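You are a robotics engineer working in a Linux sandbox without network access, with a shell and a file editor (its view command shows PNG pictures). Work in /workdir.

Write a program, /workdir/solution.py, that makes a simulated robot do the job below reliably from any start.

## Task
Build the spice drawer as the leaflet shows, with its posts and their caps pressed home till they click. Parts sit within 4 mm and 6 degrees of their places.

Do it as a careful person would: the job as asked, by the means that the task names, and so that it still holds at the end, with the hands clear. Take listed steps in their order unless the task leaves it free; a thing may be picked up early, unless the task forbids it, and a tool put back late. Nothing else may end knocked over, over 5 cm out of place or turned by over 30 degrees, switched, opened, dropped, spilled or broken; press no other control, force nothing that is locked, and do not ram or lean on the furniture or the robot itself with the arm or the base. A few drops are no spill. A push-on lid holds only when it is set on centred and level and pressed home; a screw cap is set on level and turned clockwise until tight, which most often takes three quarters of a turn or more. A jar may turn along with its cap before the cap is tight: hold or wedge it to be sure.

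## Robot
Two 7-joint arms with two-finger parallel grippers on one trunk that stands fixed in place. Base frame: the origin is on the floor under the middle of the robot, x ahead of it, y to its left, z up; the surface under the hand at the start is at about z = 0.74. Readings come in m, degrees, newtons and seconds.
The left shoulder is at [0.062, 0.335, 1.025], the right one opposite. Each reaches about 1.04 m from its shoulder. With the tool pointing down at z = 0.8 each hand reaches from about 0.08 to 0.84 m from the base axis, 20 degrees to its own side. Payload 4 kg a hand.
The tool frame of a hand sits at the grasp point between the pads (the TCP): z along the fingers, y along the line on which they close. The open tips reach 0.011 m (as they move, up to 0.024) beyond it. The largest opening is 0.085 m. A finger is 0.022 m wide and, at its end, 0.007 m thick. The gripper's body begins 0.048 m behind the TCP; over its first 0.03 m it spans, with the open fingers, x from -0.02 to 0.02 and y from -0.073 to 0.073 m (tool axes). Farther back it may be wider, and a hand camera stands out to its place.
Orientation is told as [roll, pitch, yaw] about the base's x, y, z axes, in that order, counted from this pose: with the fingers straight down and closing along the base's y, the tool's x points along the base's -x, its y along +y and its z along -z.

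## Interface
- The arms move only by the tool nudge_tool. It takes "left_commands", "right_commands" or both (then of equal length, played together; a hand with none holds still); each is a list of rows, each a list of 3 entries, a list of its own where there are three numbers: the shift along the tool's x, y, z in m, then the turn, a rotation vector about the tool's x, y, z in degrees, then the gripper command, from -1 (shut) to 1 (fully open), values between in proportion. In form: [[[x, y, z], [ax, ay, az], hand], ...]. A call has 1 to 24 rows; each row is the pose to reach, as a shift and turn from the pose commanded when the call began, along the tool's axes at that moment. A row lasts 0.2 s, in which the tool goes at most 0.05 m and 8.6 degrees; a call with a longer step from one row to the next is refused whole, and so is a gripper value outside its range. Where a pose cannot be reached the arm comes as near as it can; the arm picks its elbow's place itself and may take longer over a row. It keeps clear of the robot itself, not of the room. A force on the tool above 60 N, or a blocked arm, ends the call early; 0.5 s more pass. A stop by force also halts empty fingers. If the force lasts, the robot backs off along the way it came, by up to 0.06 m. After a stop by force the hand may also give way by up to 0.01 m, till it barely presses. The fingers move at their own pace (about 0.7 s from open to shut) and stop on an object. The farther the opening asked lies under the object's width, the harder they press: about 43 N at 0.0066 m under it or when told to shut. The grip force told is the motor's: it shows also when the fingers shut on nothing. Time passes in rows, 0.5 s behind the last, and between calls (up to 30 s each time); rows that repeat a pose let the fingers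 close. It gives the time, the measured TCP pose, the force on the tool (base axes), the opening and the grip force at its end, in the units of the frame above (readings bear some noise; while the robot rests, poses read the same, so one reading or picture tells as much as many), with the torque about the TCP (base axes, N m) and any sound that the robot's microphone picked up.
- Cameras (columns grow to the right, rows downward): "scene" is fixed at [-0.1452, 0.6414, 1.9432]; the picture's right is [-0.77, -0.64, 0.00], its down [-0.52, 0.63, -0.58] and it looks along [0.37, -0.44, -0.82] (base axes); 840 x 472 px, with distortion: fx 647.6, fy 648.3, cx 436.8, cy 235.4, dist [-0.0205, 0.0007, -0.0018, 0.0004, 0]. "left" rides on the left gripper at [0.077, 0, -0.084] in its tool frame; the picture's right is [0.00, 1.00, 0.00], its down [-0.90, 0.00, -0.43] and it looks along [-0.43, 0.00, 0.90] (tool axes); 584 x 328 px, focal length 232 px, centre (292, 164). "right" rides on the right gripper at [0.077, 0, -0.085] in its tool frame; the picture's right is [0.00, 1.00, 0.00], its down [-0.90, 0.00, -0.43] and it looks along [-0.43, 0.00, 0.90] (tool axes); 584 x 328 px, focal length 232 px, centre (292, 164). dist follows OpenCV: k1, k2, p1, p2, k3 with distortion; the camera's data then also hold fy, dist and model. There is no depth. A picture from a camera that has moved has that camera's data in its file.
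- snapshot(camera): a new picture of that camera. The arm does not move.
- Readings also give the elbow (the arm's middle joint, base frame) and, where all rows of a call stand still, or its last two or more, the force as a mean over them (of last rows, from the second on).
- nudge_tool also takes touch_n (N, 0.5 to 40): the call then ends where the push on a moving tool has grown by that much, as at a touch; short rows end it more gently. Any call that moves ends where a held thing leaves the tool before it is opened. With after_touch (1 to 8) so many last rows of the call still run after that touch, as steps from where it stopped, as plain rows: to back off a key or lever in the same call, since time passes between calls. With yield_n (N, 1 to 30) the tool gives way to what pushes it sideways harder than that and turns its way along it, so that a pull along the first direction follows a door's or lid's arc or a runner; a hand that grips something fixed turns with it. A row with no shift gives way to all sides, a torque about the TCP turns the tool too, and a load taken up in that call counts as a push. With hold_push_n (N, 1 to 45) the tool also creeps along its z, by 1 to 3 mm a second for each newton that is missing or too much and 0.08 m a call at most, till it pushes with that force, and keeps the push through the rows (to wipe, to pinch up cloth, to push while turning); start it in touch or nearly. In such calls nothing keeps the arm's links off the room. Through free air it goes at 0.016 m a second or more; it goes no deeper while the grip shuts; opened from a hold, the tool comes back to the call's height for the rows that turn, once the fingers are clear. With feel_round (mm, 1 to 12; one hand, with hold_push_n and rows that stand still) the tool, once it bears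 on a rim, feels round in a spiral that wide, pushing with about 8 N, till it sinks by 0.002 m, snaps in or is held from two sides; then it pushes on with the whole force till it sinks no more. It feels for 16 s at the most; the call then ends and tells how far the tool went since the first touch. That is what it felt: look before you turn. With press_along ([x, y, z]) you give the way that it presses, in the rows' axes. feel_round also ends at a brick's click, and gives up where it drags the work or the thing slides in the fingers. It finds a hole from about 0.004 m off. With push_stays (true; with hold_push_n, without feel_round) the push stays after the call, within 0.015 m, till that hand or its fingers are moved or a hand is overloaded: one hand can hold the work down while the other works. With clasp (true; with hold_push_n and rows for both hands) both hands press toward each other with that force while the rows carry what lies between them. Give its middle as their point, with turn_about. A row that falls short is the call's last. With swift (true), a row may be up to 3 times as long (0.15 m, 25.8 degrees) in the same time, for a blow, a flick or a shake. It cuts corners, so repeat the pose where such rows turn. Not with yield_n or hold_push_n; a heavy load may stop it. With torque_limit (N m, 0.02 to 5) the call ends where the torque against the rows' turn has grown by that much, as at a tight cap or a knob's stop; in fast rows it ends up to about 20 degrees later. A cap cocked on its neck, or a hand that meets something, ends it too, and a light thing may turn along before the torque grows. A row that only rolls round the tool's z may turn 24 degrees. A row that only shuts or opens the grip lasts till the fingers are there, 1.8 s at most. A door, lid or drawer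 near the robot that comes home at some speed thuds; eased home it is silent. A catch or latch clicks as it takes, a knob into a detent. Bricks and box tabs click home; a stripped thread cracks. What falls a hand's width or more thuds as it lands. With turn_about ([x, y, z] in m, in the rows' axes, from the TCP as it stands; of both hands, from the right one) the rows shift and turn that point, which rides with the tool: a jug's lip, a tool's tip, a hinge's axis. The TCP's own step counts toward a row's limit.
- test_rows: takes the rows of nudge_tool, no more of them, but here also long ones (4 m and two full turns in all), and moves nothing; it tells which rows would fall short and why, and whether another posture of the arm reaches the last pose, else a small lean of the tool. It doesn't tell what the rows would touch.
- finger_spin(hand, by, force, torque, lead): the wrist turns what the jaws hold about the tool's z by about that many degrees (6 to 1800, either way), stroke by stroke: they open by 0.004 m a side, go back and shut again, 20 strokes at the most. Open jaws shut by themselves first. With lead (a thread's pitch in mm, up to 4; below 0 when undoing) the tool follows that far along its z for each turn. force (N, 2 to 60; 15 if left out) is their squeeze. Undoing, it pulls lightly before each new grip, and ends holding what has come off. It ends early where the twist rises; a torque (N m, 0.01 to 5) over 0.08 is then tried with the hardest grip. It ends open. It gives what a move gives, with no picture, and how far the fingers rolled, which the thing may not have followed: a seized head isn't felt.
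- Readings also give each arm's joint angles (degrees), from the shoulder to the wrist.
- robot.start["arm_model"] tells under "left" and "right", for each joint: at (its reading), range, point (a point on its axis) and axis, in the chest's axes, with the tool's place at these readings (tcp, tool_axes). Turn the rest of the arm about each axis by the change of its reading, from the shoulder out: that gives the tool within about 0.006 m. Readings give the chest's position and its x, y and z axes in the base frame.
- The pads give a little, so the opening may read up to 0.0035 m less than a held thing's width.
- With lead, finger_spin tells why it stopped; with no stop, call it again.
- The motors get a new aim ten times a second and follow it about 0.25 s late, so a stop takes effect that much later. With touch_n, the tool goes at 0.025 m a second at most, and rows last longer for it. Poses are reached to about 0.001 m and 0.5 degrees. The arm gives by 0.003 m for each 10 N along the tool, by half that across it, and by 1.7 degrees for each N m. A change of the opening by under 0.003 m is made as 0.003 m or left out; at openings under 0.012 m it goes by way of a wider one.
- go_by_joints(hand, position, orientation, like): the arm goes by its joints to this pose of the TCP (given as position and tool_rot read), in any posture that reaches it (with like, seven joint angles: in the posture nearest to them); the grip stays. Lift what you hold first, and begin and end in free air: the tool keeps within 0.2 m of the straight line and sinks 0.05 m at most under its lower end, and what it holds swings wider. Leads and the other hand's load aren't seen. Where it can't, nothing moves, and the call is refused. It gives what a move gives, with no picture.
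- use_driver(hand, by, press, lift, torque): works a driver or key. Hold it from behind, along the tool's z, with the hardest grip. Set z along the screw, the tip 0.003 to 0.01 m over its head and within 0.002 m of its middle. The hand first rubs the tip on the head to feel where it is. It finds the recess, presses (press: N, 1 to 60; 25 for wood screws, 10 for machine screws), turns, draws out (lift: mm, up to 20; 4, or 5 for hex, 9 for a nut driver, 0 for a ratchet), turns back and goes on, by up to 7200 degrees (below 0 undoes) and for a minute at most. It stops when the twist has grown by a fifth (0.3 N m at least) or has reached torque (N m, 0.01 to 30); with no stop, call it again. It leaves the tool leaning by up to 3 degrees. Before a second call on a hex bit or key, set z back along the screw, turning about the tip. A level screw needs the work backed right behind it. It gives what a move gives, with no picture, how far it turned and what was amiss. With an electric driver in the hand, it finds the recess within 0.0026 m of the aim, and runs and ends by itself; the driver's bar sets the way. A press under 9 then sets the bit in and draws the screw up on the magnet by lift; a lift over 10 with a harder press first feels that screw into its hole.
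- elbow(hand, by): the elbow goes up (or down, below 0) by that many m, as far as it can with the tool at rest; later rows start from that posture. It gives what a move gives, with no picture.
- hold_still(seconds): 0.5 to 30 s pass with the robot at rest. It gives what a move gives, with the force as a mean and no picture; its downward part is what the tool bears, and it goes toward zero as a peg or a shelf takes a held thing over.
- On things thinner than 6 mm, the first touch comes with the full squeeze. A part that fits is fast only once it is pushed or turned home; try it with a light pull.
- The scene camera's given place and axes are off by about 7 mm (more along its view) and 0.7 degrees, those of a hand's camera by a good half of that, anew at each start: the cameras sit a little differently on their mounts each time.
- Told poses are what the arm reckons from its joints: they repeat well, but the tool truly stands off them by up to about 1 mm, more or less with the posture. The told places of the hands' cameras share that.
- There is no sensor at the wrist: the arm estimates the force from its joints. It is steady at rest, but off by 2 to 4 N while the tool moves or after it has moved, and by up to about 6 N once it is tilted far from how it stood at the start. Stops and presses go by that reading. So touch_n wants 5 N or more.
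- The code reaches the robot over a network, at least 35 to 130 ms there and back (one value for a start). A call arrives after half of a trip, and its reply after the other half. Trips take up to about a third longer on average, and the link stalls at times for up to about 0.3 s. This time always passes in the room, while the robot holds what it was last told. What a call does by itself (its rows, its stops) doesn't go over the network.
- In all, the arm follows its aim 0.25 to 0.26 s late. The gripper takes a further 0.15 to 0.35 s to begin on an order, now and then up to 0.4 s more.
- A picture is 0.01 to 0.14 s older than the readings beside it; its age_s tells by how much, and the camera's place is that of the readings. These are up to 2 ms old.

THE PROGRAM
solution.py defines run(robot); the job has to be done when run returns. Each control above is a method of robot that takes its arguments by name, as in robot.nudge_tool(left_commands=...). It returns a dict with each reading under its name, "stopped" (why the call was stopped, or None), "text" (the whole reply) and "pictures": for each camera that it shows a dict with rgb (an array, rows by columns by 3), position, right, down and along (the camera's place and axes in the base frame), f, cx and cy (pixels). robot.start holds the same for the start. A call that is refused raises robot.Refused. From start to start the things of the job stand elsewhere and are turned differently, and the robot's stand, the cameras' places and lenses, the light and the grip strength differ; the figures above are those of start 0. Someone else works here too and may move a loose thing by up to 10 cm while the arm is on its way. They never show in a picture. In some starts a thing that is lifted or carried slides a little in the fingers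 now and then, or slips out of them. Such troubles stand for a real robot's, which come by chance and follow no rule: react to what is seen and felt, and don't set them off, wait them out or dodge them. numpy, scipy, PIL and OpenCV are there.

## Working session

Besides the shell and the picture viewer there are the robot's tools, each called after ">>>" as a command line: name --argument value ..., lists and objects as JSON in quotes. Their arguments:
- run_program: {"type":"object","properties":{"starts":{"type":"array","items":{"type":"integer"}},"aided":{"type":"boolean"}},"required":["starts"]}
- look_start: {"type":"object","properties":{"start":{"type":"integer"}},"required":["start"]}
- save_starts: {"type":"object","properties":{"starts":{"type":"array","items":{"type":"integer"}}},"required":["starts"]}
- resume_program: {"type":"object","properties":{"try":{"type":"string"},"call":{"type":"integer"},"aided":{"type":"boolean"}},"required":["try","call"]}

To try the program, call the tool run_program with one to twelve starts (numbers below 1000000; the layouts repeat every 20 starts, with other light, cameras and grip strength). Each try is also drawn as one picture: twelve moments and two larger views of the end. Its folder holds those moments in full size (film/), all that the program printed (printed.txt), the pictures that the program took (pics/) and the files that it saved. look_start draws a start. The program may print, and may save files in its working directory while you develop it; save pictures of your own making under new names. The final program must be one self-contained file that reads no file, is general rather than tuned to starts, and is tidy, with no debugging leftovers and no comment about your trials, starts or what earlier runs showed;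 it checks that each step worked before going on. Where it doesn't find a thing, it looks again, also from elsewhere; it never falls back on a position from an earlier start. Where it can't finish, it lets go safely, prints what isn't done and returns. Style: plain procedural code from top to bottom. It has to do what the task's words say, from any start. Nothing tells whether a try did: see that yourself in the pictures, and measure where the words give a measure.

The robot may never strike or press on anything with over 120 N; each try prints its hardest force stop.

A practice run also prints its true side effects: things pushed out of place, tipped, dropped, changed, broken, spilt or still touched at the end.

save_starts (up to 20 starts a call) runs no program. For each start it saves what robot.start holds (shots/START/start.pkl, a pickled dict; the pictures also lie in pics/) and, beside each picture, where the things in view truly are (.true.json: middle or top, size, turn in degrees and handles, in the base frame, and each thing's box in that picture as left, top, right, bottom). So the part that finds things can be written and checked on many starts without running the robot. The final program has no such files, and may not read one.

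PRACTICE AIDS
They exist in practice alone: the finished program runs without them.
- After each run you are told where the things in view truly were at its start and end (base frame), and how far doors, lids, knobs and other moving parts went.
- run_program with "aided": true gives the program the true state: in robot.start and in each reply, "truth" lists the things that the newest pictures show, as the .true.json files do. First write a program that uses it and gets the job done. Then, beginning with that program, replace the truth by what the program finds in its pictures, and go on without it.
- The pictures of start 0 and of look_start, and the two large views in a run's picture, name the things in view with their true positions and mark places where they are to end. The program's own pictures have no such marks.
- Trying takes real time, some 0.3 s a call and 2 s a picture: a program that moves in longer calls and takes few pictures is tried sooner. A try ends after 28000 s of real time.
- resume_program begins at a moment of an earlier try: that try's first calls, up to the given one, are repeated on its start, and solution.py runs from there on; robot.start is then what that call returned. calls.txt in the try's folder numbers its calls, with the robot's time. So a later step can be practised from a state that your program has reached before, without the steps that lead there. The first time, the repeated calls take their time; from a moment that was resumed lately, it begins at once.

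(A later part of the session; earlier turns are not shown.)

```bash
cd /workdir && cat src/e_planning.py
```

```text
# ---------------------------------------------------------------- planning

SAFE_Z = 0.87  # above the finished drawer
CLICKING = ("post", "cap")
PANELS = ("front", "back", "side", "short divider", "long divider")
CAP_SEAT = 81.5
HANDOVER_COST = 5


def slot(x, y, z=0, yaw=0):
    return flat_pose(x * MM, y * MM, z * MM, yaw)


STEPS = [  # the leaflet's steps, with the places in the bottom's frame; the front is at -y
    ("post", [slot(a * HOLE_X, b * HOLE_Y) for a, b in CORNERS]),
    ("front", [slot(0, -HOLE_Y)]),
    ("back", [slot(0, HOLE_Y, yaw=180)]),
    ("side", [slot(a * HOLE_X, 0, yaw=90) for a in (-1, 1)]),
    ("short divider", [slot(a * PITCH, 0, yaw=90) for a in (-1, 0, 1)]),
    ("long divider", [slot(0, 0)]),
    ("long rail", [slot(0, b * HOLE_Y, 66) for b in (-1, 1)]),
    ("short rail", [slot(a * HOLE_X, 0, 66, 90) for a in (-1, 1)]),
    ("cap", [slot(a * HOLE_X, b * HOLE_Y, CAP_SEAT) for a, b in CORNERS]),
]


def turns_alike(kind):
    """The turns about the vertical that leave a part as it is."""
    count = {"post": 4, "cap": 4, "front": 1, "back": 1}.get(kind, 2)
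    return [pose(turn=(0, 0, 360 * index / count)) for index in range(count)]


def cloud_below(points):
    """The points and all below them: what a hand can meet that comes from above."""
    drops = np.arange(0, points[:, 2].max() - TABLE_Z, 8 * MM)
    cloud = (points - drops[:, None, None] * [0, 0, 1]).reshape(-1, 3)
    return cloud[cloud[:, 2] > TABLE_Z]


def obstacles(parts):
    clouds = [cloud_below(transform(part.place, part.shape.outline)) for part in parts]
    return np.vstack([np.zeros((0, 3)), *clouds, *world.fixed])


def rack_under(part):
    """Points on the rack that holds a post or panel."""
    half = part.shape.high[0] / MM
    rack = [box(21, 21, (0, 22))] if part.kind == "post" else [
        *(box(half - 20, y, (0, 4)) for y in (5, 15)),
        *(box((a * (half - 46), a * (half - 30)), 20, (0, 24)) for a in (-1, 1))]
    foot = flat_pose(*part.place[:2, 3], TABLE_Z, yaw_of(part.place))
    return cloud_below(transform(foot, box_edges(rack, shares_for_touching)[0]))


def gap_to(part, points):
    return box_distance(transform(inverse(part.place), np.asarray(points)), part.shape.hull).min()


def clearance(tool, opening, cloud):
    points = transform(inverse(tool), cloud)
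    points = points[(np.abs(points[:, :2]) < [0.125, 0.095]).all(1) & (points[:, 2] < 0.04)]
    return box_distance(points, hand_boxes(opening)).min() if len(points) else 0.015


def floor_gap(tool, opening):
    """How far the hand is from the table and from the drawer's bottom."""
    corners = transform(tool, box_corners(hand_boxes(opening)))
    return min(corners[:, 2].min() - TABLE_Z, gap_to(world.parts[0], corners))


def corners_with(grasp):
    """The corners of the hand and of the part in its grasp, in the tool's frame."""
    return np.vstack([transform(inverse(grasp.tool), grasp.shape.corners), box_corners(hand_boxes(grasp.width))])


def aloft(tool, grasp):
    """The tool raised until it and the part in its grasp are above everything else."""
    return raised(tool, world.ceiling - transform(tool, corners_with(grasp))[:, 2].min())


def fingers_fit(tool, width, shape):
    """Whether nothing but the pads meets the part itself."""
    distances = box_distance(transform(inverse(tool), shape.outline), hand_boxes(width + MM))
    return distances[:, :2].min() > 0 and distances[:, 2:].min() > 0.4 * MM


def depths_for(kind, height):
    """How far below a part's top the finger tips may go, in mm, each with a cost."""
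    if height > 40:
        return {"post": {36: 0, 20: 0.8, 8: 1.4}, "front": {21: 0}}.get(kind, {32: 0, 24: 0.4, 17: 0.75})
    return {min(height - 2, 24): 0, 7: 2} if height > 9 else {height + 5: 0, height - 1: 0.3}


@cache
def grasps_on(kind, face, skew=0):
    """Ways to take a part that has this face up, or a panel that slopes by skew, across its edges.

    Each tells the tool in the part's frame, the width between the pads, and a cost.
    """
    shape, rest = SHAPES[kind], pose(turn=(skew, 0, 0)) @ FACES[face]
    corners = transform(rest, box_corners(shape.hull[:1]))
    middle, size = corners.mean(0), np.ptp(corners, axis=0).round(5)
    slope = shape.hull[0, 1, 2] * abs(np.sin(np.radians(skew)))
    depths, grasps = depths_for(kind, (size[2] - slope) / MM), []
    for heading, offset, depth, tilt in product(
            range(0, 360, 90), (0, 32.5, -32.5, 55, -55, 97, -97), depths, range(-45, 56, 10)):
        length, width = size[1::-1] if heading % 180 else size[:2]
        if width > 0.07 or abs(offset) * MM > 0.4 * length:
            continue
        corner = FINGER_HALF_WIDTH * abs(np.sin(np.radians(tilt)))
        down = slope + depth * MM - corner
        tips = (offset * MM + np.tan(np.radians(tilt)) * down / 2, 0, size[2] / 2 - down)
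        tool = flat_pose(*middle, heading) @ tool_pose(tips, 0, tilt) @ pose((0, 0, -finger_reach(width)))
        tool = inverse(rest) @ tool
        cost = ((offset - 5) / 60) ** 2 + depths[depth] + 2 * (corner / (depth * MM)) ** 2 + abs(skew) / 12
        if cost < 8 and fingers_fit(tool, width, shape):
            grasps.append(SimpleNamespace(tool=tool, width=width, cost=cost, shape=shape, face=face, depth=depth * MM))
    return grasps


def grasps_for(part):
    """The grasps on the faces of a part that point upward, each with a lean of the tool and its cost."""
    for face, rest in enumerate(FACES):
        up = rest[:3, :3] @ part.place[2, :3]
        if up[2] < 0.25:
            continue
        slope, grasps, leans = np.degrees(np.arctan2(up[1], up[2])), grasps_on(part.kind, face), [(0, 0)]
        if "rail" in part.kind:
            leans += [(-12, 4), (12, 4)]
        elif part.kind in PANELS and face in (1, 2):
            grasps = grasps + [grasp for skew in (-20, -10, 10, 20) if abs(skew - slope) < 12
                               for grasp in grasps_on(part.kind, face, skew)]
        elif part.kind in PANELS and face in (0, 5):
            leans += [(-lean * np.sign(slope), lean / 15) for lean in (20, 35, 50, 62) if lean < abs(slope) + 5]
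        yield from ((grasp, lean, cost) for grasp in grasps for lean, cost in leans)


def closing(part, grasp, lean):
    """The tool as the fingers close and once they are shut, and the width at which they meet the part.

    With a lean the fingers right the part as they close: a rail rolls between them, and a
    sloping panel is raised about its lower edge.
    """
    tool = part.place @ grasp.tool
    if part.kind not in PANELS or not lean:
        tips = pose((0, 0, finger_reach(grasp.width)))
        tool = raised(tool @ tips @ pose(turn=(lean, 0, 0)) @ inverse(tips),
                      (grasp.width / 2 + 15 * MM) * abs(np.sin(np.radians(lean))))
        return tool, tool, grasp.width
    rest = FACES[grasp.face]
    edges = np.sort(transform(rest, part.shape.hull[0])[:, 2])
    shut, start = (moved_by(part.place @ inverse(rest) @ pose((0, 0, height)), np.array([0, 0, 0, lean, 0, 0])) @ tool
                   for height in edges)
    down_slope = -(part.place @ inverse(rest))[:3, 2] @ start[:3, 1] * grasp.depth / np.cos(np.radians(lean))
    return start @ pose((0, down_slope / 2, 0)), shut, abs(down_slope) + grasp.width / np.cos(np.radians(lean))


def pose_cost(hand, tool, grasp, best_tilt):
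    """How awkward it is for the arm to bring the tool down to this pose."""
    tilt = tilt_of(tool)
    if abs(tilt) > 65 or abs(tool[2, 1]) > 0.82:
        return np.inf
    strain = strain_at(hand, tool)
    if np.isfinite(strain):
        strain = max(strain, strain_at(hand, aloft(tool, grasp)))
    return strain + ((tilt - best_tilt) / 35) ** 2 + max(-tilt, 0) / 10 + 3 * tool[2, 1] ** 2


def way_out(tool):
    """The steepest way up that keeps the pads in their planes."""
    return unit(np.array([0, 0, 1]) - tool[2, 1] * tool[:3, 1])


def room_for(tool, width, cloud):
    """The opening round this width with which the hand fits in here, and a cost for a tight fit."""
    way = [tool] + [shifted(tool, step * way_out(tool)) for step in (0.02, 0.04) if abs(tool[2, 1]) > 0.25]
    for margin, least, cost in (8 * MM, 3 * MM, 0), (4 * MM, 3 * MM, 1), (2.5 * MM, 0, 4):
        opening = min(width + 2 * margin, WIDE_OPEN)
        if floor_gap(tool, opening) > 0 and (gap := min(clearance(each, opening, cloud) for each in way)) > least:
            return opening, cost + max(1 - gap / (10 * MM), 0)
    return None, np.inf


def room_at_source(plan, cloud):
    if plan.lean and clearance(plan.shut, plan.grasp.width, cloud) < 0:
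        return None, np.inf
    return room_for(plan.source, plan.span, cloud)


def room_at_goal(plan, cloud):
    return room_for(plan.goal, plan.grasp.width, cloud)


def changed(plan, **changes):
    return SimpleNamespace(**{**vars(plan), **changes})


def marks_of(tool):
    """Where the TCP and the camera are; by these a pose that has failed is known again."""
    return list(transform(tool, np.array([np.zeros(3), CAMERA_IN_TOOL])))


def pick_options(part):
    """The grasps that the arms can reach, each with its hand; for a part in hand, just that hold."""
    if world.held and world.held.part is part:
        plan = world.held
        return [changed(plan, source=world.aim[plan.hand], span=plan.grasp.width, lean=0, cost=0, taker=None)]
    options = []
    for hand, (grasp, lean, cost) in product(HANDS, grasps_for(part)):
        source, shut, span = closing(part, grasp, lean)
        cost += grasp.cost + pose_cost(hand, source, grasp, 10)
        cost += sum(0.7 * np.exp(-(np.linalg.norm(mark - spot) / 0.025) ** 2)
                    for mark, spot in product(marks_of(source), world.missed))
        if cost < 12 and span < 0.072:
            options.append(SimpleNamespace(part=part, hand=hand, grasp=grasp, lean=lean, source=source,
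                                           shut=shut, span=span, cost=cost, taker=None))
    return options


def placings(options, target):
    """The ways in which the holds can set their part on the target, cheapest first."""
    plans = []
    for option in options:
        for turn in turns_alike(option.part.kind):
            tool = target @ turn @ option.grasp.tool
            cost = option.cost + pose_cost(option.hand, tool, option.grasp, 10 if option.part.kind in CLICKING else 15)
            if cost < 14:
                plans.append(changed(option, cost=cost, turn=turn, goal=tool))
    return sorted(plans, key=lambda plan: plan.cost)


def plan_move(options, target, cloud):
    """The cheapest way for one hand to take a part to the target, or None."""
    best = None
    for plan in placings(options, target):
        if best and plan.cost > best.cost:
            break
        plan.opening, at_source = room_at_source(plan, cloud)
        if plan.opening:
            plan.release, at_target = room_at_goal(plan, cloud)
            plan.cost += at_source + at_target + gap_between(plan.source, plan.goal)[1] / 360
            if plan.release and (not best or plan.cost < best.cost):
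                best = plan
    return best


def with_room(plans, room_at, cloud):
    """The cheapest of the plans whose hand fits in at one of their poses, with that opening."""
    result = []
    for plan in sorted(plans, key=lambda plan: plan.cost):
        opening, cost = room_at(plan, cloud)
        if opening:
            result.append(changed(plan, opening=opening, release=opening, cost=plan.cost + cost))
        if len(result) == 150:
            break
    return result


@cache
def hand_points(opening):
    return box_edges(hand_boxes(opening), lambda length: np.linspace(0, 1, int(length / 0.012) + 2))[0]


def passing_opening(plan):
    return plan.grasp.width + 16 * MM


def hands_apart(first, second):
    """Whether one hand can come and go while the other holds the same part."""
    other = inverse(first.grasp.tool) @ second.grasp.tool
    return all(box_distance(transform(pose((0, 0, back)) @ other, hand_points(passing_opening(second))),
                            hand_boxes(passing_opening(first))).min() > 0.012 for back in (0, 0.025, 0.05))


def plan_meeting(giver, taker):
    """A pose of the part in the air at which both arms reach it with ease, each from its side; or None."""
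    angles = list(product(range(0, 360, 20), range(-80, 81, 20), range(0, 360, 20)))
    turns = Rotation.from_euler("xyz", angles, degrees=True)
    suits = np.minimum(*(turns.apply(plan.grasp.tool[:3, 2]) @ [0.35, -0.65 * SIDE[plan.hand], -0.65]
                         for plan in (giver, taker)))
    middle, choices = (giver.grasp.tool[:3, 3] + taker.grasp.tool[:3, 3]) / 2, []
    for turn, x in product(turns[np.argsort(-suits)[:80]].as_rotvec(degrees=True), (0.45, 0.55)):
        meeting = pose((x, 0, 1), turn) @ pose(-middle)
        tools = [meeting @ plan.grasp.tool for plan in (giver, taker)]
        lift = 0.03 + max(aloft(tool, plan.grasp)[2, 3] - tool[2, 3] for tool, plan in zip(tools, (giver, taker)))
        strain = sum(strain_at(plan.hand, raised(each, lift)) for tool, plan in zip(tools, (giver, taker))
                     for each in (tool, backed_off(tool)))
        choices.append((strain, raised(meeting, lift)))
    for strain, meeting in sorted(choices, key=lambda choice: choice[0])[:20]:
        if strain < 5 and way_to_rest_is_clear(giver, taker, meeting) and way_to_rest_is_clear(taker, giver, meeting):
            return meeting
    return None


def way_to_rest_is_clear(leaver, holder, meeting):
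    cloud = np.vstack([transform(meeting, holder.grasp.shape.outline), *world.fixed,
                       transform(meeting @ holder.grasp.tool, hand_points(holder.grasp.width))])
    start = backed_off(meeting @ leaver.grasp.tool)
    steps = [start, *route(leaver.hand, start, resting_pose(leaver.hand))]
    return all(clearance(tool, passing_opening(leaver), cloud) > 0.014
               for first, second in zip(steps, steps[1:]) for tool in line_to(first, second, 0.04))


def plan_handover(options, target, cloud):
    """The cheapest way for one hand to take a part and for the other to set it on the target, or None."""
    part = options[0].part
    holds_on = [SimpleNamespace(part=part, hand=hand, grasp=grasp, cost=grasp.cost, taker=None)
                for hand, grasp in product(HANDS, grasps_on(part.kind, 0))]
    pairs = []
    for hand in HANDS:
        givers = with_room([option for option in options if option.hand == hand], room_at_source, cloud)
        takers = placings([hold for hold in holds_on if hold.hand != hand], target) if givers else []
        pairs += product(givers, with_room(takers, room_at_goal, cloud))
    tried = 0
    for giver, taker in sorted(pairs, key=lambda pair: pair[0].cost + pair[1].cost)[:4000]:
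        if hands_apart(giver, taker) and hands_apart(taker, giver):
            if (meeting := plan_meeting(giver, taker)) is not None:
                return changed(giver, taker=taker, meeting=meeting, cost=giver.cost + taker.cost + HANDOVER_COST)
            if (tried := tried + 1) > 25:
                break
    return None


def cheapest(plans):
    return min(filter(None, plans), key=lambda plan: plan.cost, default=None)


def plan_delivery(part, target):
    """The best way to get a part to the target, with one hand or from hand to hand; or None."""
    options, cloud = pick_options(part), obstacles(all_but(part))
    direct = plan_move(options, target, cloud)
    if not options or direct and direct.cost < HANDOVER_COST + 2:
        return direct
    return cheapest([direct, plan_handover(options, target, cloud)])


def direct_cost(part, targets, cloud):
    options = pick_options(part)
    plan = cheapest(plan_move(options, target, cloud) for target in targets)
    return plan.cost if plan else np.inf


def is_in_the_way(part):
    """Whether a part lies on the drawer's site, or so near that it will be hard to take in its turn."""
    own = transform(inverse(world.site) @ part.place, part.shape.outline) * [1, 1, 0]
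    distance = box_distance(own, SHAPES["bottom"].hull).min()
    if not 8 * MM < distance < 0.1:
        return distance < 0.1
    order = [kind for kind, _ in STEPS]
    step = order.index(part.kind)
    others = [new_part(kind, world.site @ place) for kind, places in STEPS[:step] for place in places]
    others += [other for other in loose() if order.index(other.kind) >= step and other is not part]
    targets = [world.site @ place for place in STEPS[step][1]]
    return direct_cost(part, targets, obstacles([new_part("bottom", world.site), *others])) > 3.5


def room_under(shape, place):
    """How far the part would be from all that is not bare table."""
    cells = np.int32((transform(place, shape.outline[::5])[:, :2] - world.region[0]) / CELL)
    cells = np.clip(cells, 0, np.array(world.room.shape[::-1]) - 1)
    return world.room[cells[:, 1], cells[:, 0]].min()


def plan_parking(part):
    """A way to take the part to a spot on the table from which it is easily built in; or None."""
    cloud = obstacles(all_but(part))
    options = [option for option in pick_options(part) if room_at_source(option, cloud)[0]]
    if not options:
        return None
    drawer = [new_part(kind, world.site @ place) for kind, places in STEPS[:1] + STEPS[6:8] for place in places]
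    later = np.vstack([cloud, obstacles(drawer)])
    targets = [world.site @ place for place in dict(STEPS)[part.kind]]
    rest = FACES[cheapest(options).grasp.face]
    if part.kind == "cap" and abs(rest[2, 2]) < 0.5:  # set down aslant, it topples from its edge onto its rim
        rest = pose(turn=(40, 0, 0))
    rest = raised(rest, TABLE_Z - transform(rest, part.shape.corners)[:, 2].min())
    spots = np.argwhere(world.room[::20, ::20] > 0.02)[:, ::-1] * 20 * CELL + world.region[0]
    effort = np.linalg.norm(spots - part.place[:2, 3], axis=1) + np.linalg.norm(np.abs(spots) - [0.48, 0.3], axis=1)
    best, tried = None, 0
    for spot, yaw in product(spots[effort.argsort()], range(0, 360, 45)):
        place = flat_pose(*spot, 0, yaw) @ rest
        near = transform(inverse(place), later[np.linalg.norm(later[:, :2] - spot, axis=1) < 0.2])
        if room_under(part.shape, place) < 12 * MM or box_distance(near, part.shape.hull).min(initial=1) < 30 * MM:
            continue
        if plan := plan_move(options, place, cloud):
            plan.place = place
            plan.cost += min(direct_cost(new_part(part.kind, place), targets, later), 2 * HANDOVER_COST)
            best = cheapest([best, plan])
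        tried += 1
        if tried > 300 or best and best.cost < cheapest(options).cost + 1 + tried / 10:
            break
    return best


def can_be_gripped(part, cloud):
    return any(room_at_source(option, cloud)[0] for option in pick_options(part) if option.cost < 5)


def plan_clearing(part):
    """A way to park a neighbour that keeps the hands from this part and does not lie under it; or None."""
    under = cloud_below(transform(part.place, part.shape.outline))
    near = sorted((other for other in loose() if other is not part and gap_to(other, under) > -2 * MM),
                  key=lambda other: gap_to(other, under))[:5]
    for count in range(4):
        for group in combinations(near, count):
            if can_be_gripped(part, obstacles(all_but(part, *group))):
                return next(filter(None, map(plan_parking, group)), None)
    return None


def ways_to_drag(part, cloud):
    """Straight shifts on which a part meets nothing new; first those that end where it can be gripped."""
    upright = max((part.place @ inverse(rest) for rest in FACES), key=lambda place: place[2, 2])
    frame = flat_pose(*middle_of(part), yaw_of(upright))
    corners = transform(inverse(frame) @ part.place, part.shape.corners)
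    outline = np.array([[corners.min(0) + 2 * MM, corners.max(0) + [-2 * MM, -2 * MM, 1]]])
    points = transform(inverse(frame), cloud)
    points = points[(points[:, 2] > outline[0, 0, 2]) & (box_distance(points, outline)[:, 0] < 0.25)]
    room = np.minimum(points[:, 2] - outline[0, 0, 2], 0.06) / 2
    apart, ways = box_distance(points, outline)[:, 0] > 0, []
    for angle in np.radians(np.arange(0, 360, 15)):
        for length in np.arange(0.004, 0.2, 0.004):
            shift = length * np.array([np.cos(angle), np.sin(angle), 0])
            gaps, end = box_distance(points - shift, outline)[:, 0], transform(frame, shift)
            if (gaps[apart] < 0).any() or not min(0.34, frame[0, 3]) <= end[0] <= max(0.72, frame[0, 3]):
                break
            cost = length / 15 - (gaps - room).min(initial=0.02) + max(np.linalg.norm(end[:2]) - 0.7, 0) / 15
            cost += 0.02 * sum(np.linalg.norm(end - spot) < 0.03 for spot in world.missed)
            if length > 0.02:
                ways.append((cost, end - frame[:3, 3]))
    shifts = []
    for _, shift in sorted(ways, key=lambda way: way[0]):
        if len(shifts) < 40 and all(np.linalg.norm(shift - other) > 0.014 for other in shifts):
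            shifts.append(shift)
    return sorted(shifts, key=lambda shift: not can_be_gripped(
        new_part(part.kind, shifted(part.place, shift)), cloud)), upright


def may_press(tool, cloud, sag):
    """Whether the shut hand is clear of other things here, even if it sinks so far."""
    return clearance(raised(tool, -sag), SHUT, cloud) > 3 * MM


def plan_drag(part, sag):
    """How the shut finger tips can draw a part into the open, pressing on its top; or None."""
    cloud = obstacles(all_but(part))
    shifts, upright = ways_to_drag(part, cloud)
    body = transform(inverse(upright) @ part.place, part.shape.hull[0])
    middle, half = body.mean(0), np.abs(body[1] - body[0]) / 2
    shares = [(x, y, 1) for x, y in product((0, -0.5, 0.5), repeat=2) if min(half[:2] + (np.array([x, y]) == 0)) > 0.02]
    spots, presses = transform(upright, middle + half * shares), []
    for hand, spot, heading, tilt in product(HANDS, spots, range(0, 360, 30), (0, 7, 15, 30)):
        tool = tool_pose(spot, heading, tilt) @ pose((0, 0, -finger_reach(SHUT)))
        tool = raised(tool, FINGER_HALF_WIDTH * np.sin(np.radians(tilt)))
        cost = max(strain_at(hand, tool), strain_at(hand, raised(tool, 0.14))) + tilt / 15
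        if cost < 6 and may_press(tool, cloud, sag):
            presses.append(SimpleNamespace(hand=hand, source=tool, lever=spot - middle_of(part), cost=cost))
    for shift in shifts:
        way = unit(shift)
        plans = [changed(each, shift=shift,
                         cost=each.cost + 50 * abs(np.cross(each.lever, way)[2]) - 20 * each.lever @ way)
                 for each in presses]
        for plan in sorted(plans, key=lambda plan: plan.cost)[:40]:
            goal = shifted(plan.source, shift)
            if strain_at(plan.hand, goal) < 4 and all(
                    may_press(tool, cloud, sag) for tool in line_to(plan.source, goal, 0.012)):
                return plan
    return None


def choose_site():
    """Where the drawer has to be for all walls to be in reach: as near as can be to where it is."""
    bottom = world.parts[0]
    walls = [(pick_options(part), places) for kind, places in STEPS[1:4] for part in loose(kind)[:1]]
    cloud = obstacles([part for part in loose() if part.shape.high[2] > 0.03])
    sites = []
    for pull, turn in sorted(product((0, 15, 30, 44), (0, -5, 5, -10, 10)),
                             key=lambda move: move[0] + 5 * abs(move[1])):
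        site = shifted(bottom.place, (-pull * MM, 0, 0)) @ pose(turn=(0, 0, turn))
        if sites and box_distance(transform(inverse(site), cloud), bottom.shape.hull).min() < 8 * MM:
            continue
        plans = [plan_move(options, site @ place, cloud[:0]) for options, places in walls for place in places]
        costs = [plan.cost if plan else 20 for plan in plans]
        sites.append((sum(costs), site))
        if max(costs, default=0) < 2.5:
            return site
    return min(sites, key=lambda entry: entry[0])[1]


def arm_points(hand, tool):
    """Points along the arm that holds its tool so."""
    shoulder, lengths = world.arms[hand]
    wrist = tool[:3, 3] - lengths[2] * tool[:3, 2]
    elbow = (shoulder + wrist) / 2 + [0, 0.1 * SIDE[hand], 0.25]
    return np.vstack([np.linspace(elbow, wrist, 6), np.linspace(wrist, tool[:3, 3], 6),
                      transform(tool, CAMERA_IN_TOOL)])


def blur_from(hand, tool, part, worker):
    """How vaguely the camera of this tool would show how the part sits in the worker's fingers."""
    last = world.last_view[hand]
    view = SimpleNamespace(**vars(last))
    view.told = tool @ inverse(last.tool) @ last.told
    view.hands = [(tool, hand_boxes(WIDE_OPEN)[:11]), (worker, hand_boxes(opening_of(OTHER[hand])))]
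    points, directions = visible_edges(view, [(part.shape, part.place)], blockers_but(world.held.part))
    if len(points) < 20:
        return np.inf
    _, normals, jacobian = edge_geometry(view, points, directions, worker)
    rows = np.einsum("ni,nij->nj", normals, jacobian)[:, [0, 2, 4]] * [1, 1, 1 / np.radians(part.shape.high.max())]
    return np.sqrt(len(part.shape.points) * np.trace(np.linalg.inv(rows.T @ rows + np.eye(3)))) / (5 * MM)


def arm_gap(hand, tool):
    """How far the arm would be from the other one."""
    others = arm_points(OTHER[hand], world.aim[OTHER[hand]])
    return np.linalg.norm(arm_points(hand, tool)[:, None] - others, axis=2).min()


def watching_poses(hand, part):
    """Where the free hand can watch the other one at work, best first."""
    middle, worker, choices = middle_of(part), world.aim[OTHER[hand]], []
    for bearing, (out, up), lean, heading in product(
            range(0, 360, 30), ((0.21, 0.15), (0.28, 0.17), (0.26, 0.26)), (25, 50), range(0, 360, 45)):
        stand = flat_pose(*middle, bearing) @ pose((out, 0, up), (0, lean, 0))
        tool = stand @ tool_pose((0, 0, 0), heading, 10) @ pose(-CAMERA_IN_TOOL)
        if tool[2, 3] < world.ceiling + 0.02 or tool[0, 3] < 0.2 or (gap := arm_gap(hand, tool)) < 0.16:
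            continue
        if (strain := strain_at(hand, tool)) < 1.5:
            crossing = max((middle[1] - stand[1, 3]) * SIDE[hand], 0)
            choices.append((blur_from(hand, tool, part, worker) + strain / 2 + 5 * crossing + 10 * max(0.2 - gap, 0)
                            + gap_between(world.aim[hand], tool)[1] / 300, tool))
    cloud = obstacles(world.parts)
    for cost, tool in sorted(choices, key=lambda choice: choice[0])[:30]:
        way = line_to(world.aim[hand], tool, 0.05)
        if np.isfinite(cost) and clearance(tool, opening_of(hand), cloud) > 0.014 and all(
                arm_gap(hand, step) > 0.14 for step in way[len(way) // 3:]):
            debug("  watch", cost, tool[:3, 3])
            yield tool
```

```bash
cd /workdir && cat src/f_handling.py
```

```text
# ---------------------------------------------------------------- handling

GUIDES = {  # how far above its seat a part meets each thing that guides it, in mm
    "post": [12], "front": [92], "back": [92], "side": [92], "short divider": [66, 59],
    "long divider": [66, 58, 29], "long rail": [26], "short rail": [26], "cap": [92 - CAP_SEAT]}
NUDGES = [  # along and across the part in mm, and about the vertical in mm at its ends
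    (0, 0, 0), (0, 0, 0), (0, 1, 0), (0, -1, 0), (1, 0, 0), (-1, 0, 0), (0, 0, 1), (0, 0, -1),
    (1.5, 1.5, 0), (-1.5, -1.5, 0), (1.5, -1.5, 0), (-1.5, 1.5, 0), (0, 2.2, 0), (0, -2.2, 0)]


def use_hand(hand):
    go_to_rest(OTHER[hand])
    world.busy = hand


def rise(hand, height):
    """Straight up, until the TCP is at this height."""
    if height > world.aim[hand][2, 3]:
        move(hand, raised(world.aim[hand], height - world.aim[hand][2, 3]), 0.02)


def beside(hand, tool):
    """A pose from which the camera sees the side of what is under the tool."""
    choices = [shifted(tool, side * 0.08 * tool[:3, 1] + [0, 0, 0.02]) for side in (-1, 1)]
    return min(choices, key=lambda choice: min(strain_at(hand, choice), 20) + 5 * choice[0, 3])


def is_there(part, views):
    """Whether the views show a loose part about where it is thought to be; corrects its pose."""
    searches = np.array([8, 5, 0, 4]) * MM, np.array([part.shape.high[0], 0, 0, 0])
    result = max((refit(part, views, spans) for spans in searches), key=lambda result: result.merit)
    newest = refit(new_part(part.kind, result.place), views[-1:], np.zeros(4), part)
    least = 0.4 - 0.03 * world.troubles
    debug("  confirm", part.kind, result.share, result.count, result.merit, (result.place[:3, 3] - part.place[:3, 3]) * 1e3)
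    if part.kind in ("front", "back"):
        reverse = new_part(part.kind, result.place @ pose(turn=(0, 0, 180)))
        if refit(reverse, views, np.array([3, 2, 0, 0]) * MM, part).merit > result.merit + 0.07 * result.count:
            debug("NOTE reversed")
            return False
    if result.share < least or newest.count > 20 and newest.share < least - 0.1:
        debug("NOTE gone", result.share, newest.share)
        return False
    part.place = result.place
    return True


def confirm(part, views):
    before = part.place
    if not (there := is_there(part, views)):
        lose(part)
    if not there or misfit(part, before) > 0.02:
        raise Trouble(f"the {part.kind} is not where it was", middle_of(part))


def fit_drawer(views, near, spread, guess=np.eye(4)):
    """The motion that makes the drawer, after a first guess at it, match the views."""
    result = fit([(part.shape, guess @ part.place) for part in built()], guess @ near, views, blockers_but(*built()),
                 [5 * MM, 5 * MM, 0, 0, 0, 1.5], spread, 1)
    debug("  drawer", views[0].hand, result.share, result.count, (result.motion @ guess @ near - near)[:3, 3] * 1e3, turn_of(result.motion @ guess))
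    if result.share < 0.32:
        raise Trouble("the drawer is not where it was", world.parts[0].place[:3, 3])
    return result.motion @ guess


def move_drawer(motion):
    for part in built():
        part.place = motion @ part.place


def refit_drawer(views, near, guess=np.eye(4)):
    """Correct the drawer's pose to what the views show."""
    move_drawer(fit_drawer(views, near, [3 * MM, 3 * MM, 1e-5, 1e-3, 1e-3, 1], guess))


def side_view(hand, near):
    """A view of the watching hand, with its camera's pose corrected to agree with the drawer."""
    view = take_view(hand)
    view.told = inverse(fit_drawer([view], near, [3 * MM, 3 * MM, MM, 0.1, 0.1, 1])) @ view.told
    return view


def pick(plan):
    """Look at the part while the hand comes down on it, grip it and lift it."""
    part, hand, grasp = plan.part, plan.hand, plan.grasp
    world.clicked = False
    use_hand(hand)
    set_fingers(hand, plan.opening)
    above = aloft(plan.source, grasp)
    lookout = tool_pose(above[:3, 3], heading_of(above), np.clip(tilt_of(above), -10, 25))
    views = [look_from(hand, beside(hand, lookout))]
    confirm(part, views)
    travel(hand, above)
    views.append(take_view(hand))
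    confirm(part, views)
    source = closing(part, grasp, plan.lean)[0]
    out = way_out(source)
    over = transform(part.place, part.shape.corners)[:, 2].max() + 35 * MM - source[2, 3]
    world.missed += marks_of(source)
    if not move(hand, shifted(source, over * out), 0.005, touch=9):
        raise Trouble(f"something is in the way of the {part.kind}")
    confirm(part, views + [take_view(hand)])
    source, shut, _ = closing(part, grasp, plan.lean)
    move(hand, shifted(source, over * out))
    if not move(hand, shifted(source, 8 * MM * out), 0.004, touch=9):
        raise Trouble(f"something is in the way of the {part.kind}")
    if not move(hand, source, 0.003, touch=7):
        move(hand, shifted(world.aim[hand], (2.5 * MM + (measured(hand) - world.aim[hand])[:3, 3] @ out) * out))
    set_fingers(hand, SHUT)
    if gap_between(source, shut)[0] > MM:
        move(hand, shut, 0.002)
    miss = inverse(shut) @ measured(hand)
    debug("  gripped", opening_of(hand) * 1e3, miss[:3, 3] * 1e3, turn_of(miss), force_on(hand))
    if not grips(plan):
        lose(part)
        raise Trouble(f"the fingers have missed the {part.kind}")
    world.missed, world.finds = world.missed[:-2], []
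    plan.grasp = changed(grasp, tool=grasp.tool @ pose(miss[:3, 3] * [1, 0, 1], turn_of(miss) * [0, 1, 0]))
    world.held = plan
    rise(hand, aloft(shut, grasp)[2, 3])


def fit_hold(plan, views, along, up, pitch):
    """Correct the part's pose in the fingers, searching so far in the plane of the pads."""
    part, tool = plan.part, measured(plan.hand)
    pads = tool @ pose((0, 0, 8 * MM), (0, -tilt_of(tool), 0))
    result = fit([(part.shape, part.place)], pads, views, blockers_but(part), [along, 0, up, 0, pitch, 0],
                 [2 * MM if along else 0.2 * MM, 0.5 * MM, 2 * MM, 0.3, 0.5, 0.2], 5)
    debug("  hold", result.share, result.count, (inverse(pads) @ result.motion @ pads)[:3, 3] * 1e3, turn_of(inverse(pads) @ result.motion @ pads))
    part.place = result.motion @ part.place
    plan.grasp = changed(plan.grasp, tool=inverse(part.place) @ tool)
    return result.share


def look_at_hold(plan, near, guided=False):
    """See with both cameras where the drawer is and how the part sits in the fingers."""
    own = take_view(plan.hand)
    refit_drawer([own], near)
    side = side_view(OTHER[plan.hand], near)
    fit_hold(plan, [side], 0 if guided else 10 * MM, 10 * MM, 7)
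    if fit_hold(plan, [own, side], 0 if guided else 3 * MM, 3 * MM, 1.5) < 0.35:
        raise Trouble(f"the {plan.part.kind} has shifted in the fingers")
    note("hold", plan.part)


def hand_over(giver):
    """Pass the part to the other hand in the air."""
    part, taker = giver.part, giver.taker
    go_to_rest(taker.hand)
    travel(giver.hand, giver.meeting @ giver.grasp.tool)
    set_fingers(taker.hand, passing_opening(taker))
    try:
        travel(taker.hand, backed_off(part.place @ taker.grasp.tool))
        fit_hold(giver, [take_view(hand) for hand in HANDS], 10 * MM, 10 * MM, 7)
        move(taker.hand, backed_off(part.place @ taker.grasp.tool))
        if not move(taker.hand, part.place @ taker.grasp.tool, 0.005, touch=9):
            raise Trouble(f"the other hand cannot get at the {part.kind}")
        set_fingers(taker.hand, SHUT)
        debug("  taken", opening_of(taker.hand) * 1e3, force_on(taker.hand), force_on(giver.hand))
        if not grips(taker):
            raise Trouble(f"the other hand has missed the {part.kind}")
        world.held, world.busy = taker, taker.hand
    finally:
        empty = giver if holds(taker.hand) else taker
        set_fingers(empty.hand, passing_opening(empty))
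        move(empty.hand, backed_off(world.aim[empty.hand]), 0.015)
        go_to_rest(empty.hand)


def start_watching(hand, part):
    for tool in watching_poses(hand, part):
        return travel(hand, tool)
    raise Trouble("the free hand finds no place to look from")


def sink(hand, height, touch):
    """Straight down until the TCP is at this height or meets something. Tells how far off it ends."""
    start = world.aim[hand]
    for _ in range(2):
        move(hand, raised(start, world.aim[hand][2, 3] - start[2, 3] + height - measured(hand)[2, 3]), 0.003, touch)
        debug("  sunk", (measured(hand)[2, 3] - height) * 1e3, force_on(hand), world.reading[hand + "_moment"])
        if measured(hand)[2, 3] - height < 2.5 * MM:
            break
    return measured(hand)[2, 3] - height


def misfit(part, target):
    """How far the part's corners are from where they should be."""
    corners = part.shape.corners
    return np.linalg.norm(transform(part.place, corners) - transform(target, corners), axis=1).max()


def lower(plan, place, nudge):
    """Bring the part down its guides, looking behind each one. Tells whether it reached its seat."""
    part, hand, bottom = plan.part, plan.hand, world.parts[0]
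    guides = np.array(GUIDES[part.kind]) * MM
    for _ in range(4):
        hover = raised(bottom.place @ place, guides[0] + 9 * MM)
        if not move(hand, hover @ plan.grasp.tool, 0.005, touch=9):
            raise Trouble(f"something is in the way of the {part.kind}")
        look_at_hold(plan, bottom.place @ place)
        if misfit(part, raised(bottom.place @ place, guides[0] + 9 * MM)) < 3 * MM:
            break
    along, across, turn = np.array(nudge) * MM
    target = bottom.place @ place @ pose((along, across, 0), (0, 0, np.degrees(turn / max(part.shape.high[0], 0.05))))
    move(hand, raised(target, guides[0] + 3 * MM) @ plan.grasp.tool)
    debug("  line")
    for level in [*np.maximum(guides - 6.5 * MM, 3 * MM), 0]:
        touch = 8 if level > guides[0] - 10 * MM else 12
        left = sink(hand, (target @ plan.grasp.tool)[2, 3] + level - MM * (level == 0), touch)
        if part.kind in CLICKING:
            return left < 2.5 * MM
        look_at_hold(plan, target, guided=True)
        debug("  level", level * 1e3, left * 1e3, misfit(part, raised(target, level)) * 1e3)
        if misfit(part, raised(target, level)) > 3.5 * MM:
            return False
    return True


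def press(hand):
    """Push straight down, harder and harder, until it clicks."""
    spot = measured(hand)[:3, 3]
    for _ in range(24):
        if world.clicked or force_on(hand)[2] > 50:
            break
        drift = (measured(hand)[:3, 3] - spot) * [1, 1, 0]
        move(hand, shifted(world.aim[hand], -0.7 * drift - [0, 0, 2.5 * MM]))
        debug("  press", (measured(hand)[:3, 3] - spot) * 1e3, force_on(hand), world.clicked)
    move(hand, measured(hand))
    return world.clicked


def back_out(plan, seat, clear):
    """Lift the part out of its guides, unless it has gone home after all and holds fast. Tells whether it came."""
    hand, home = plan.hand, (seat @ plan.grasp.tool)[2, 3]
    for height in measured(hand)[2, 3] + 2 * MM, home + clear:
        rise(hand, height)
        if world.clicked or force_on(hand)[2] < -9:
            debug("NOTE late click")
            sink(hand, home, 8)
            return False
    travel(hand, aloft(world.aim[hand], plan.grasp))
    return True


def let_go(plan, opening):
    world.held = None
    set_fingers(plan.hand, opening)
    rise(plan.hand, aloft(world.aim[plan.hand], plan.grasp)[2, 3])


def count_as_built(part, place):
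    """Take a part for being in this place of the drawer, but for the play that it has there."""
    seat = world.parts[0].place @ place
    play = np.array([0, 0, 0] if part.kind in CLICKING else [3.2, 0.6, 0]) * MM
    part.place = seat @ pose(np.clip((inverse(seat) @ part.place)[:3, 3], -play, play))
    part.built, part.checked, part.slot = True, False, place


def sits_well(part, views, along):
    """Whether the views show a part in its place; it is sought so far along its length.

    One that has been seen there before is only doubted if it is plainly gone.
    """
    result = refit(part, views, np.array([along, MM, 4 * MM * (not part.checked), MM]))
    miss = inverse(world.parts[0].place @ part.slot) @ result.place
    debug("  placed", part.kind, result.share, result.count, miss[:3, 3] * 1e3, turn_of(miss))
    if result.share < 0.3 or np.abs(miss[1:3, 3]).max() > 3.5 * MM:
        return part.checked and (result.share > 0.15 or result.count < 300)
    part.place = result.place
    count_as_built(part, part.slot)
    part.checked = True
    return True


def insert(plan, place):
    """Carry the part to its place in the drawer, and set it in."""
    part, hand, watcher = plan.part, plan.hand, OTHER[plan.hand]
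    bottom, place = world.parts[0], place @ plan.turn
    clear = (GUIDES[part.kind][0] + 9) * MM
    travel(hand, aloft(bottom.place @ place @ plan.grasp.tool, plan.grasp))
    start_watching(watcher, changed(part, place=raised(bottom.place @ place, clear)))
    look_at_hold(plan, bottom.place @ place)
    for nudge in NUDGES:
        seated = lower(plan, place, nudge) and (part.kind not in CLICKING or press(hand))
        if seated or not back_out(plan, bottom.place @ place, clear):
            break
    else:
        raise Trouble(f"the {part.kind} does not go in")
    count_as_built(part, place)
    let_go(plan, plan.release)
    own = take_view(hand)
    refit_drawer([own], part.place)
    if not sits_well(part, [own, side_view(watcher, part.place)], 0):
        raise Trouble(f"the {part.kind} does not sit in its place", middle_of(part))
    note("placed", part)
    go_to_rest(watcher)


def drag(part):
    """Draw a part that cannot be gripped into the open. It has to be found again afterwards."""
    if plan := next(filter(None, (plan_drag(part, sag * MM) for sag in (14, 9, 4))), None):
        hand = plan.hand
        debug("NOTE drag", part.kind, hand, plan.cost, middle_of(part), plan.shift, plan.lever, heading_of(plan.source), tilt_of(plan.source))
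        use_hand(hand)
        set_fingers(hand, SHUT)
        above = raised(plan.source, max(world.ceiling + 0.04 - plan.source[2, 3], 0.04))
        travel(hand, above)
        world.missed.append(middle_of(part) + plan.shift)
        if move(hand, raised(plan.source, 0.02), 0.005, touch=9):
            move(hand, raised(plan.source, -0.012), 0.002, touch=6)
            debug("  pressed", (measured(hand) - plan.source)[:3, 3] * 1e3, force_on(hand))
            follow(hand, [world.aim[hand]] * 15, hold_push_n=8)
            follow(hand, line_to(world.aim[hand], shifted(world.aim[hand], plan.shift), 0.004), hold_push_n=8)
            debug("  dragged", (measured(hand) - plan.source)[:3, 3] * 1e3, force_on(hand))
            part.place = shifted(part.place, plan.shift)
        rise(hand, above[2, 3])
    lose(part)
    raise Trouble(f"the {part.kind} cannot be gripped where it lies", middle_of(part))


def park(part):
    """Set a part down on a free spot of the table; if it cannot be gripped, work it free."""
    plan = plan_parking(part)
    if not plan and world.held:
        raise Trouble(f"the {part.kind} cannot be put aside")
    if not plan and not (plan := plan_clearing(part)):
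        drag(part)
    part = plan.part
    debug("park", part.kind, plan.hand, plan.cost, part.place[:2, 3], plan.place[:2, 3], yaw_of(plan.place))
    if not world.held:
        pick(plan)
    hand, seat = plan.hand, plan.place @ plan.turn @ plan.grasp.tool
    use_hand(hand)
    travel(hand, aloft(seat, plan.grasp))
    arrived = move(hand, raised(seat, 8 * MM), 0.005, touch=9)
    if arrived:
        move(hand, raised(seat, -2 * MM), 0.002, touch=5)
    move(hand, raised(world.aim[hand], measured(hand)[2, 3] - world.aim[hand][2, 3]))
    let_go(plan, plan.release)
    part.checked = True
    if not arrived:
        raise Trouble(f"the {part.kind} has come down on something")
    part.place = plan.place @ plan.turn
    part.vague = is_astray(part)


def pull_drawer():
    """Draw the drawer to its site by one of its posts."""
    bottom, plans = world.parts[0], []
    motion = world.site @ inverse(bottom.place)
    for post in built(*CLICKING):
        options = [changed(option, cost=option.cost + 5 * post.place[0, 3]
                           + strain_at(option.hand, motion @ option.source)) for option in pick_options(post)]
        plans += with_room([option for option in options if option.cost < 12], room_at_source, obstacles(all_but(post)))
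    if plan := cheapest(plans):
        hand, post = plan.hand, plan.part
        use_hand(hand)
        set_fingers(hand, plan.opening)
        refit_drawer([look_from(hand, aloft(plan.source, plan.grasp))], post.place)
        source = post.place @ plan.grasp.tool
        if not move(hand, source, 0.005, touch=9):
            raise Trouble("something is in the way of the post")
        set_fingers(hand, SHUT)
        start = measured(hand)
        for step in line_to(world.aim[hand], world.site @ inverse(bottom.place) @ source, 0.008):
            move(hand, step, 0.002)
            debug("  pull", (measured(hand) - start)[:3, 3] * 1e3, turn_of(measured(hand) @ inverse(start)), force_on(hand), world.reading[hand + "_moment"])
            if np.linalg.norm(force_on(hand)) > 30:
                break
        move(hand, measured(hand))
        moved = measured(hand) @ inverse(start) @ post.place
        move_drawer(flat_pose(*moved[:2, 3], post.place[2, 3], yaw_of(moved)) @ inverse(post.place))
        let_go(plan, plan.opening)
    world.site = bottom.place
```

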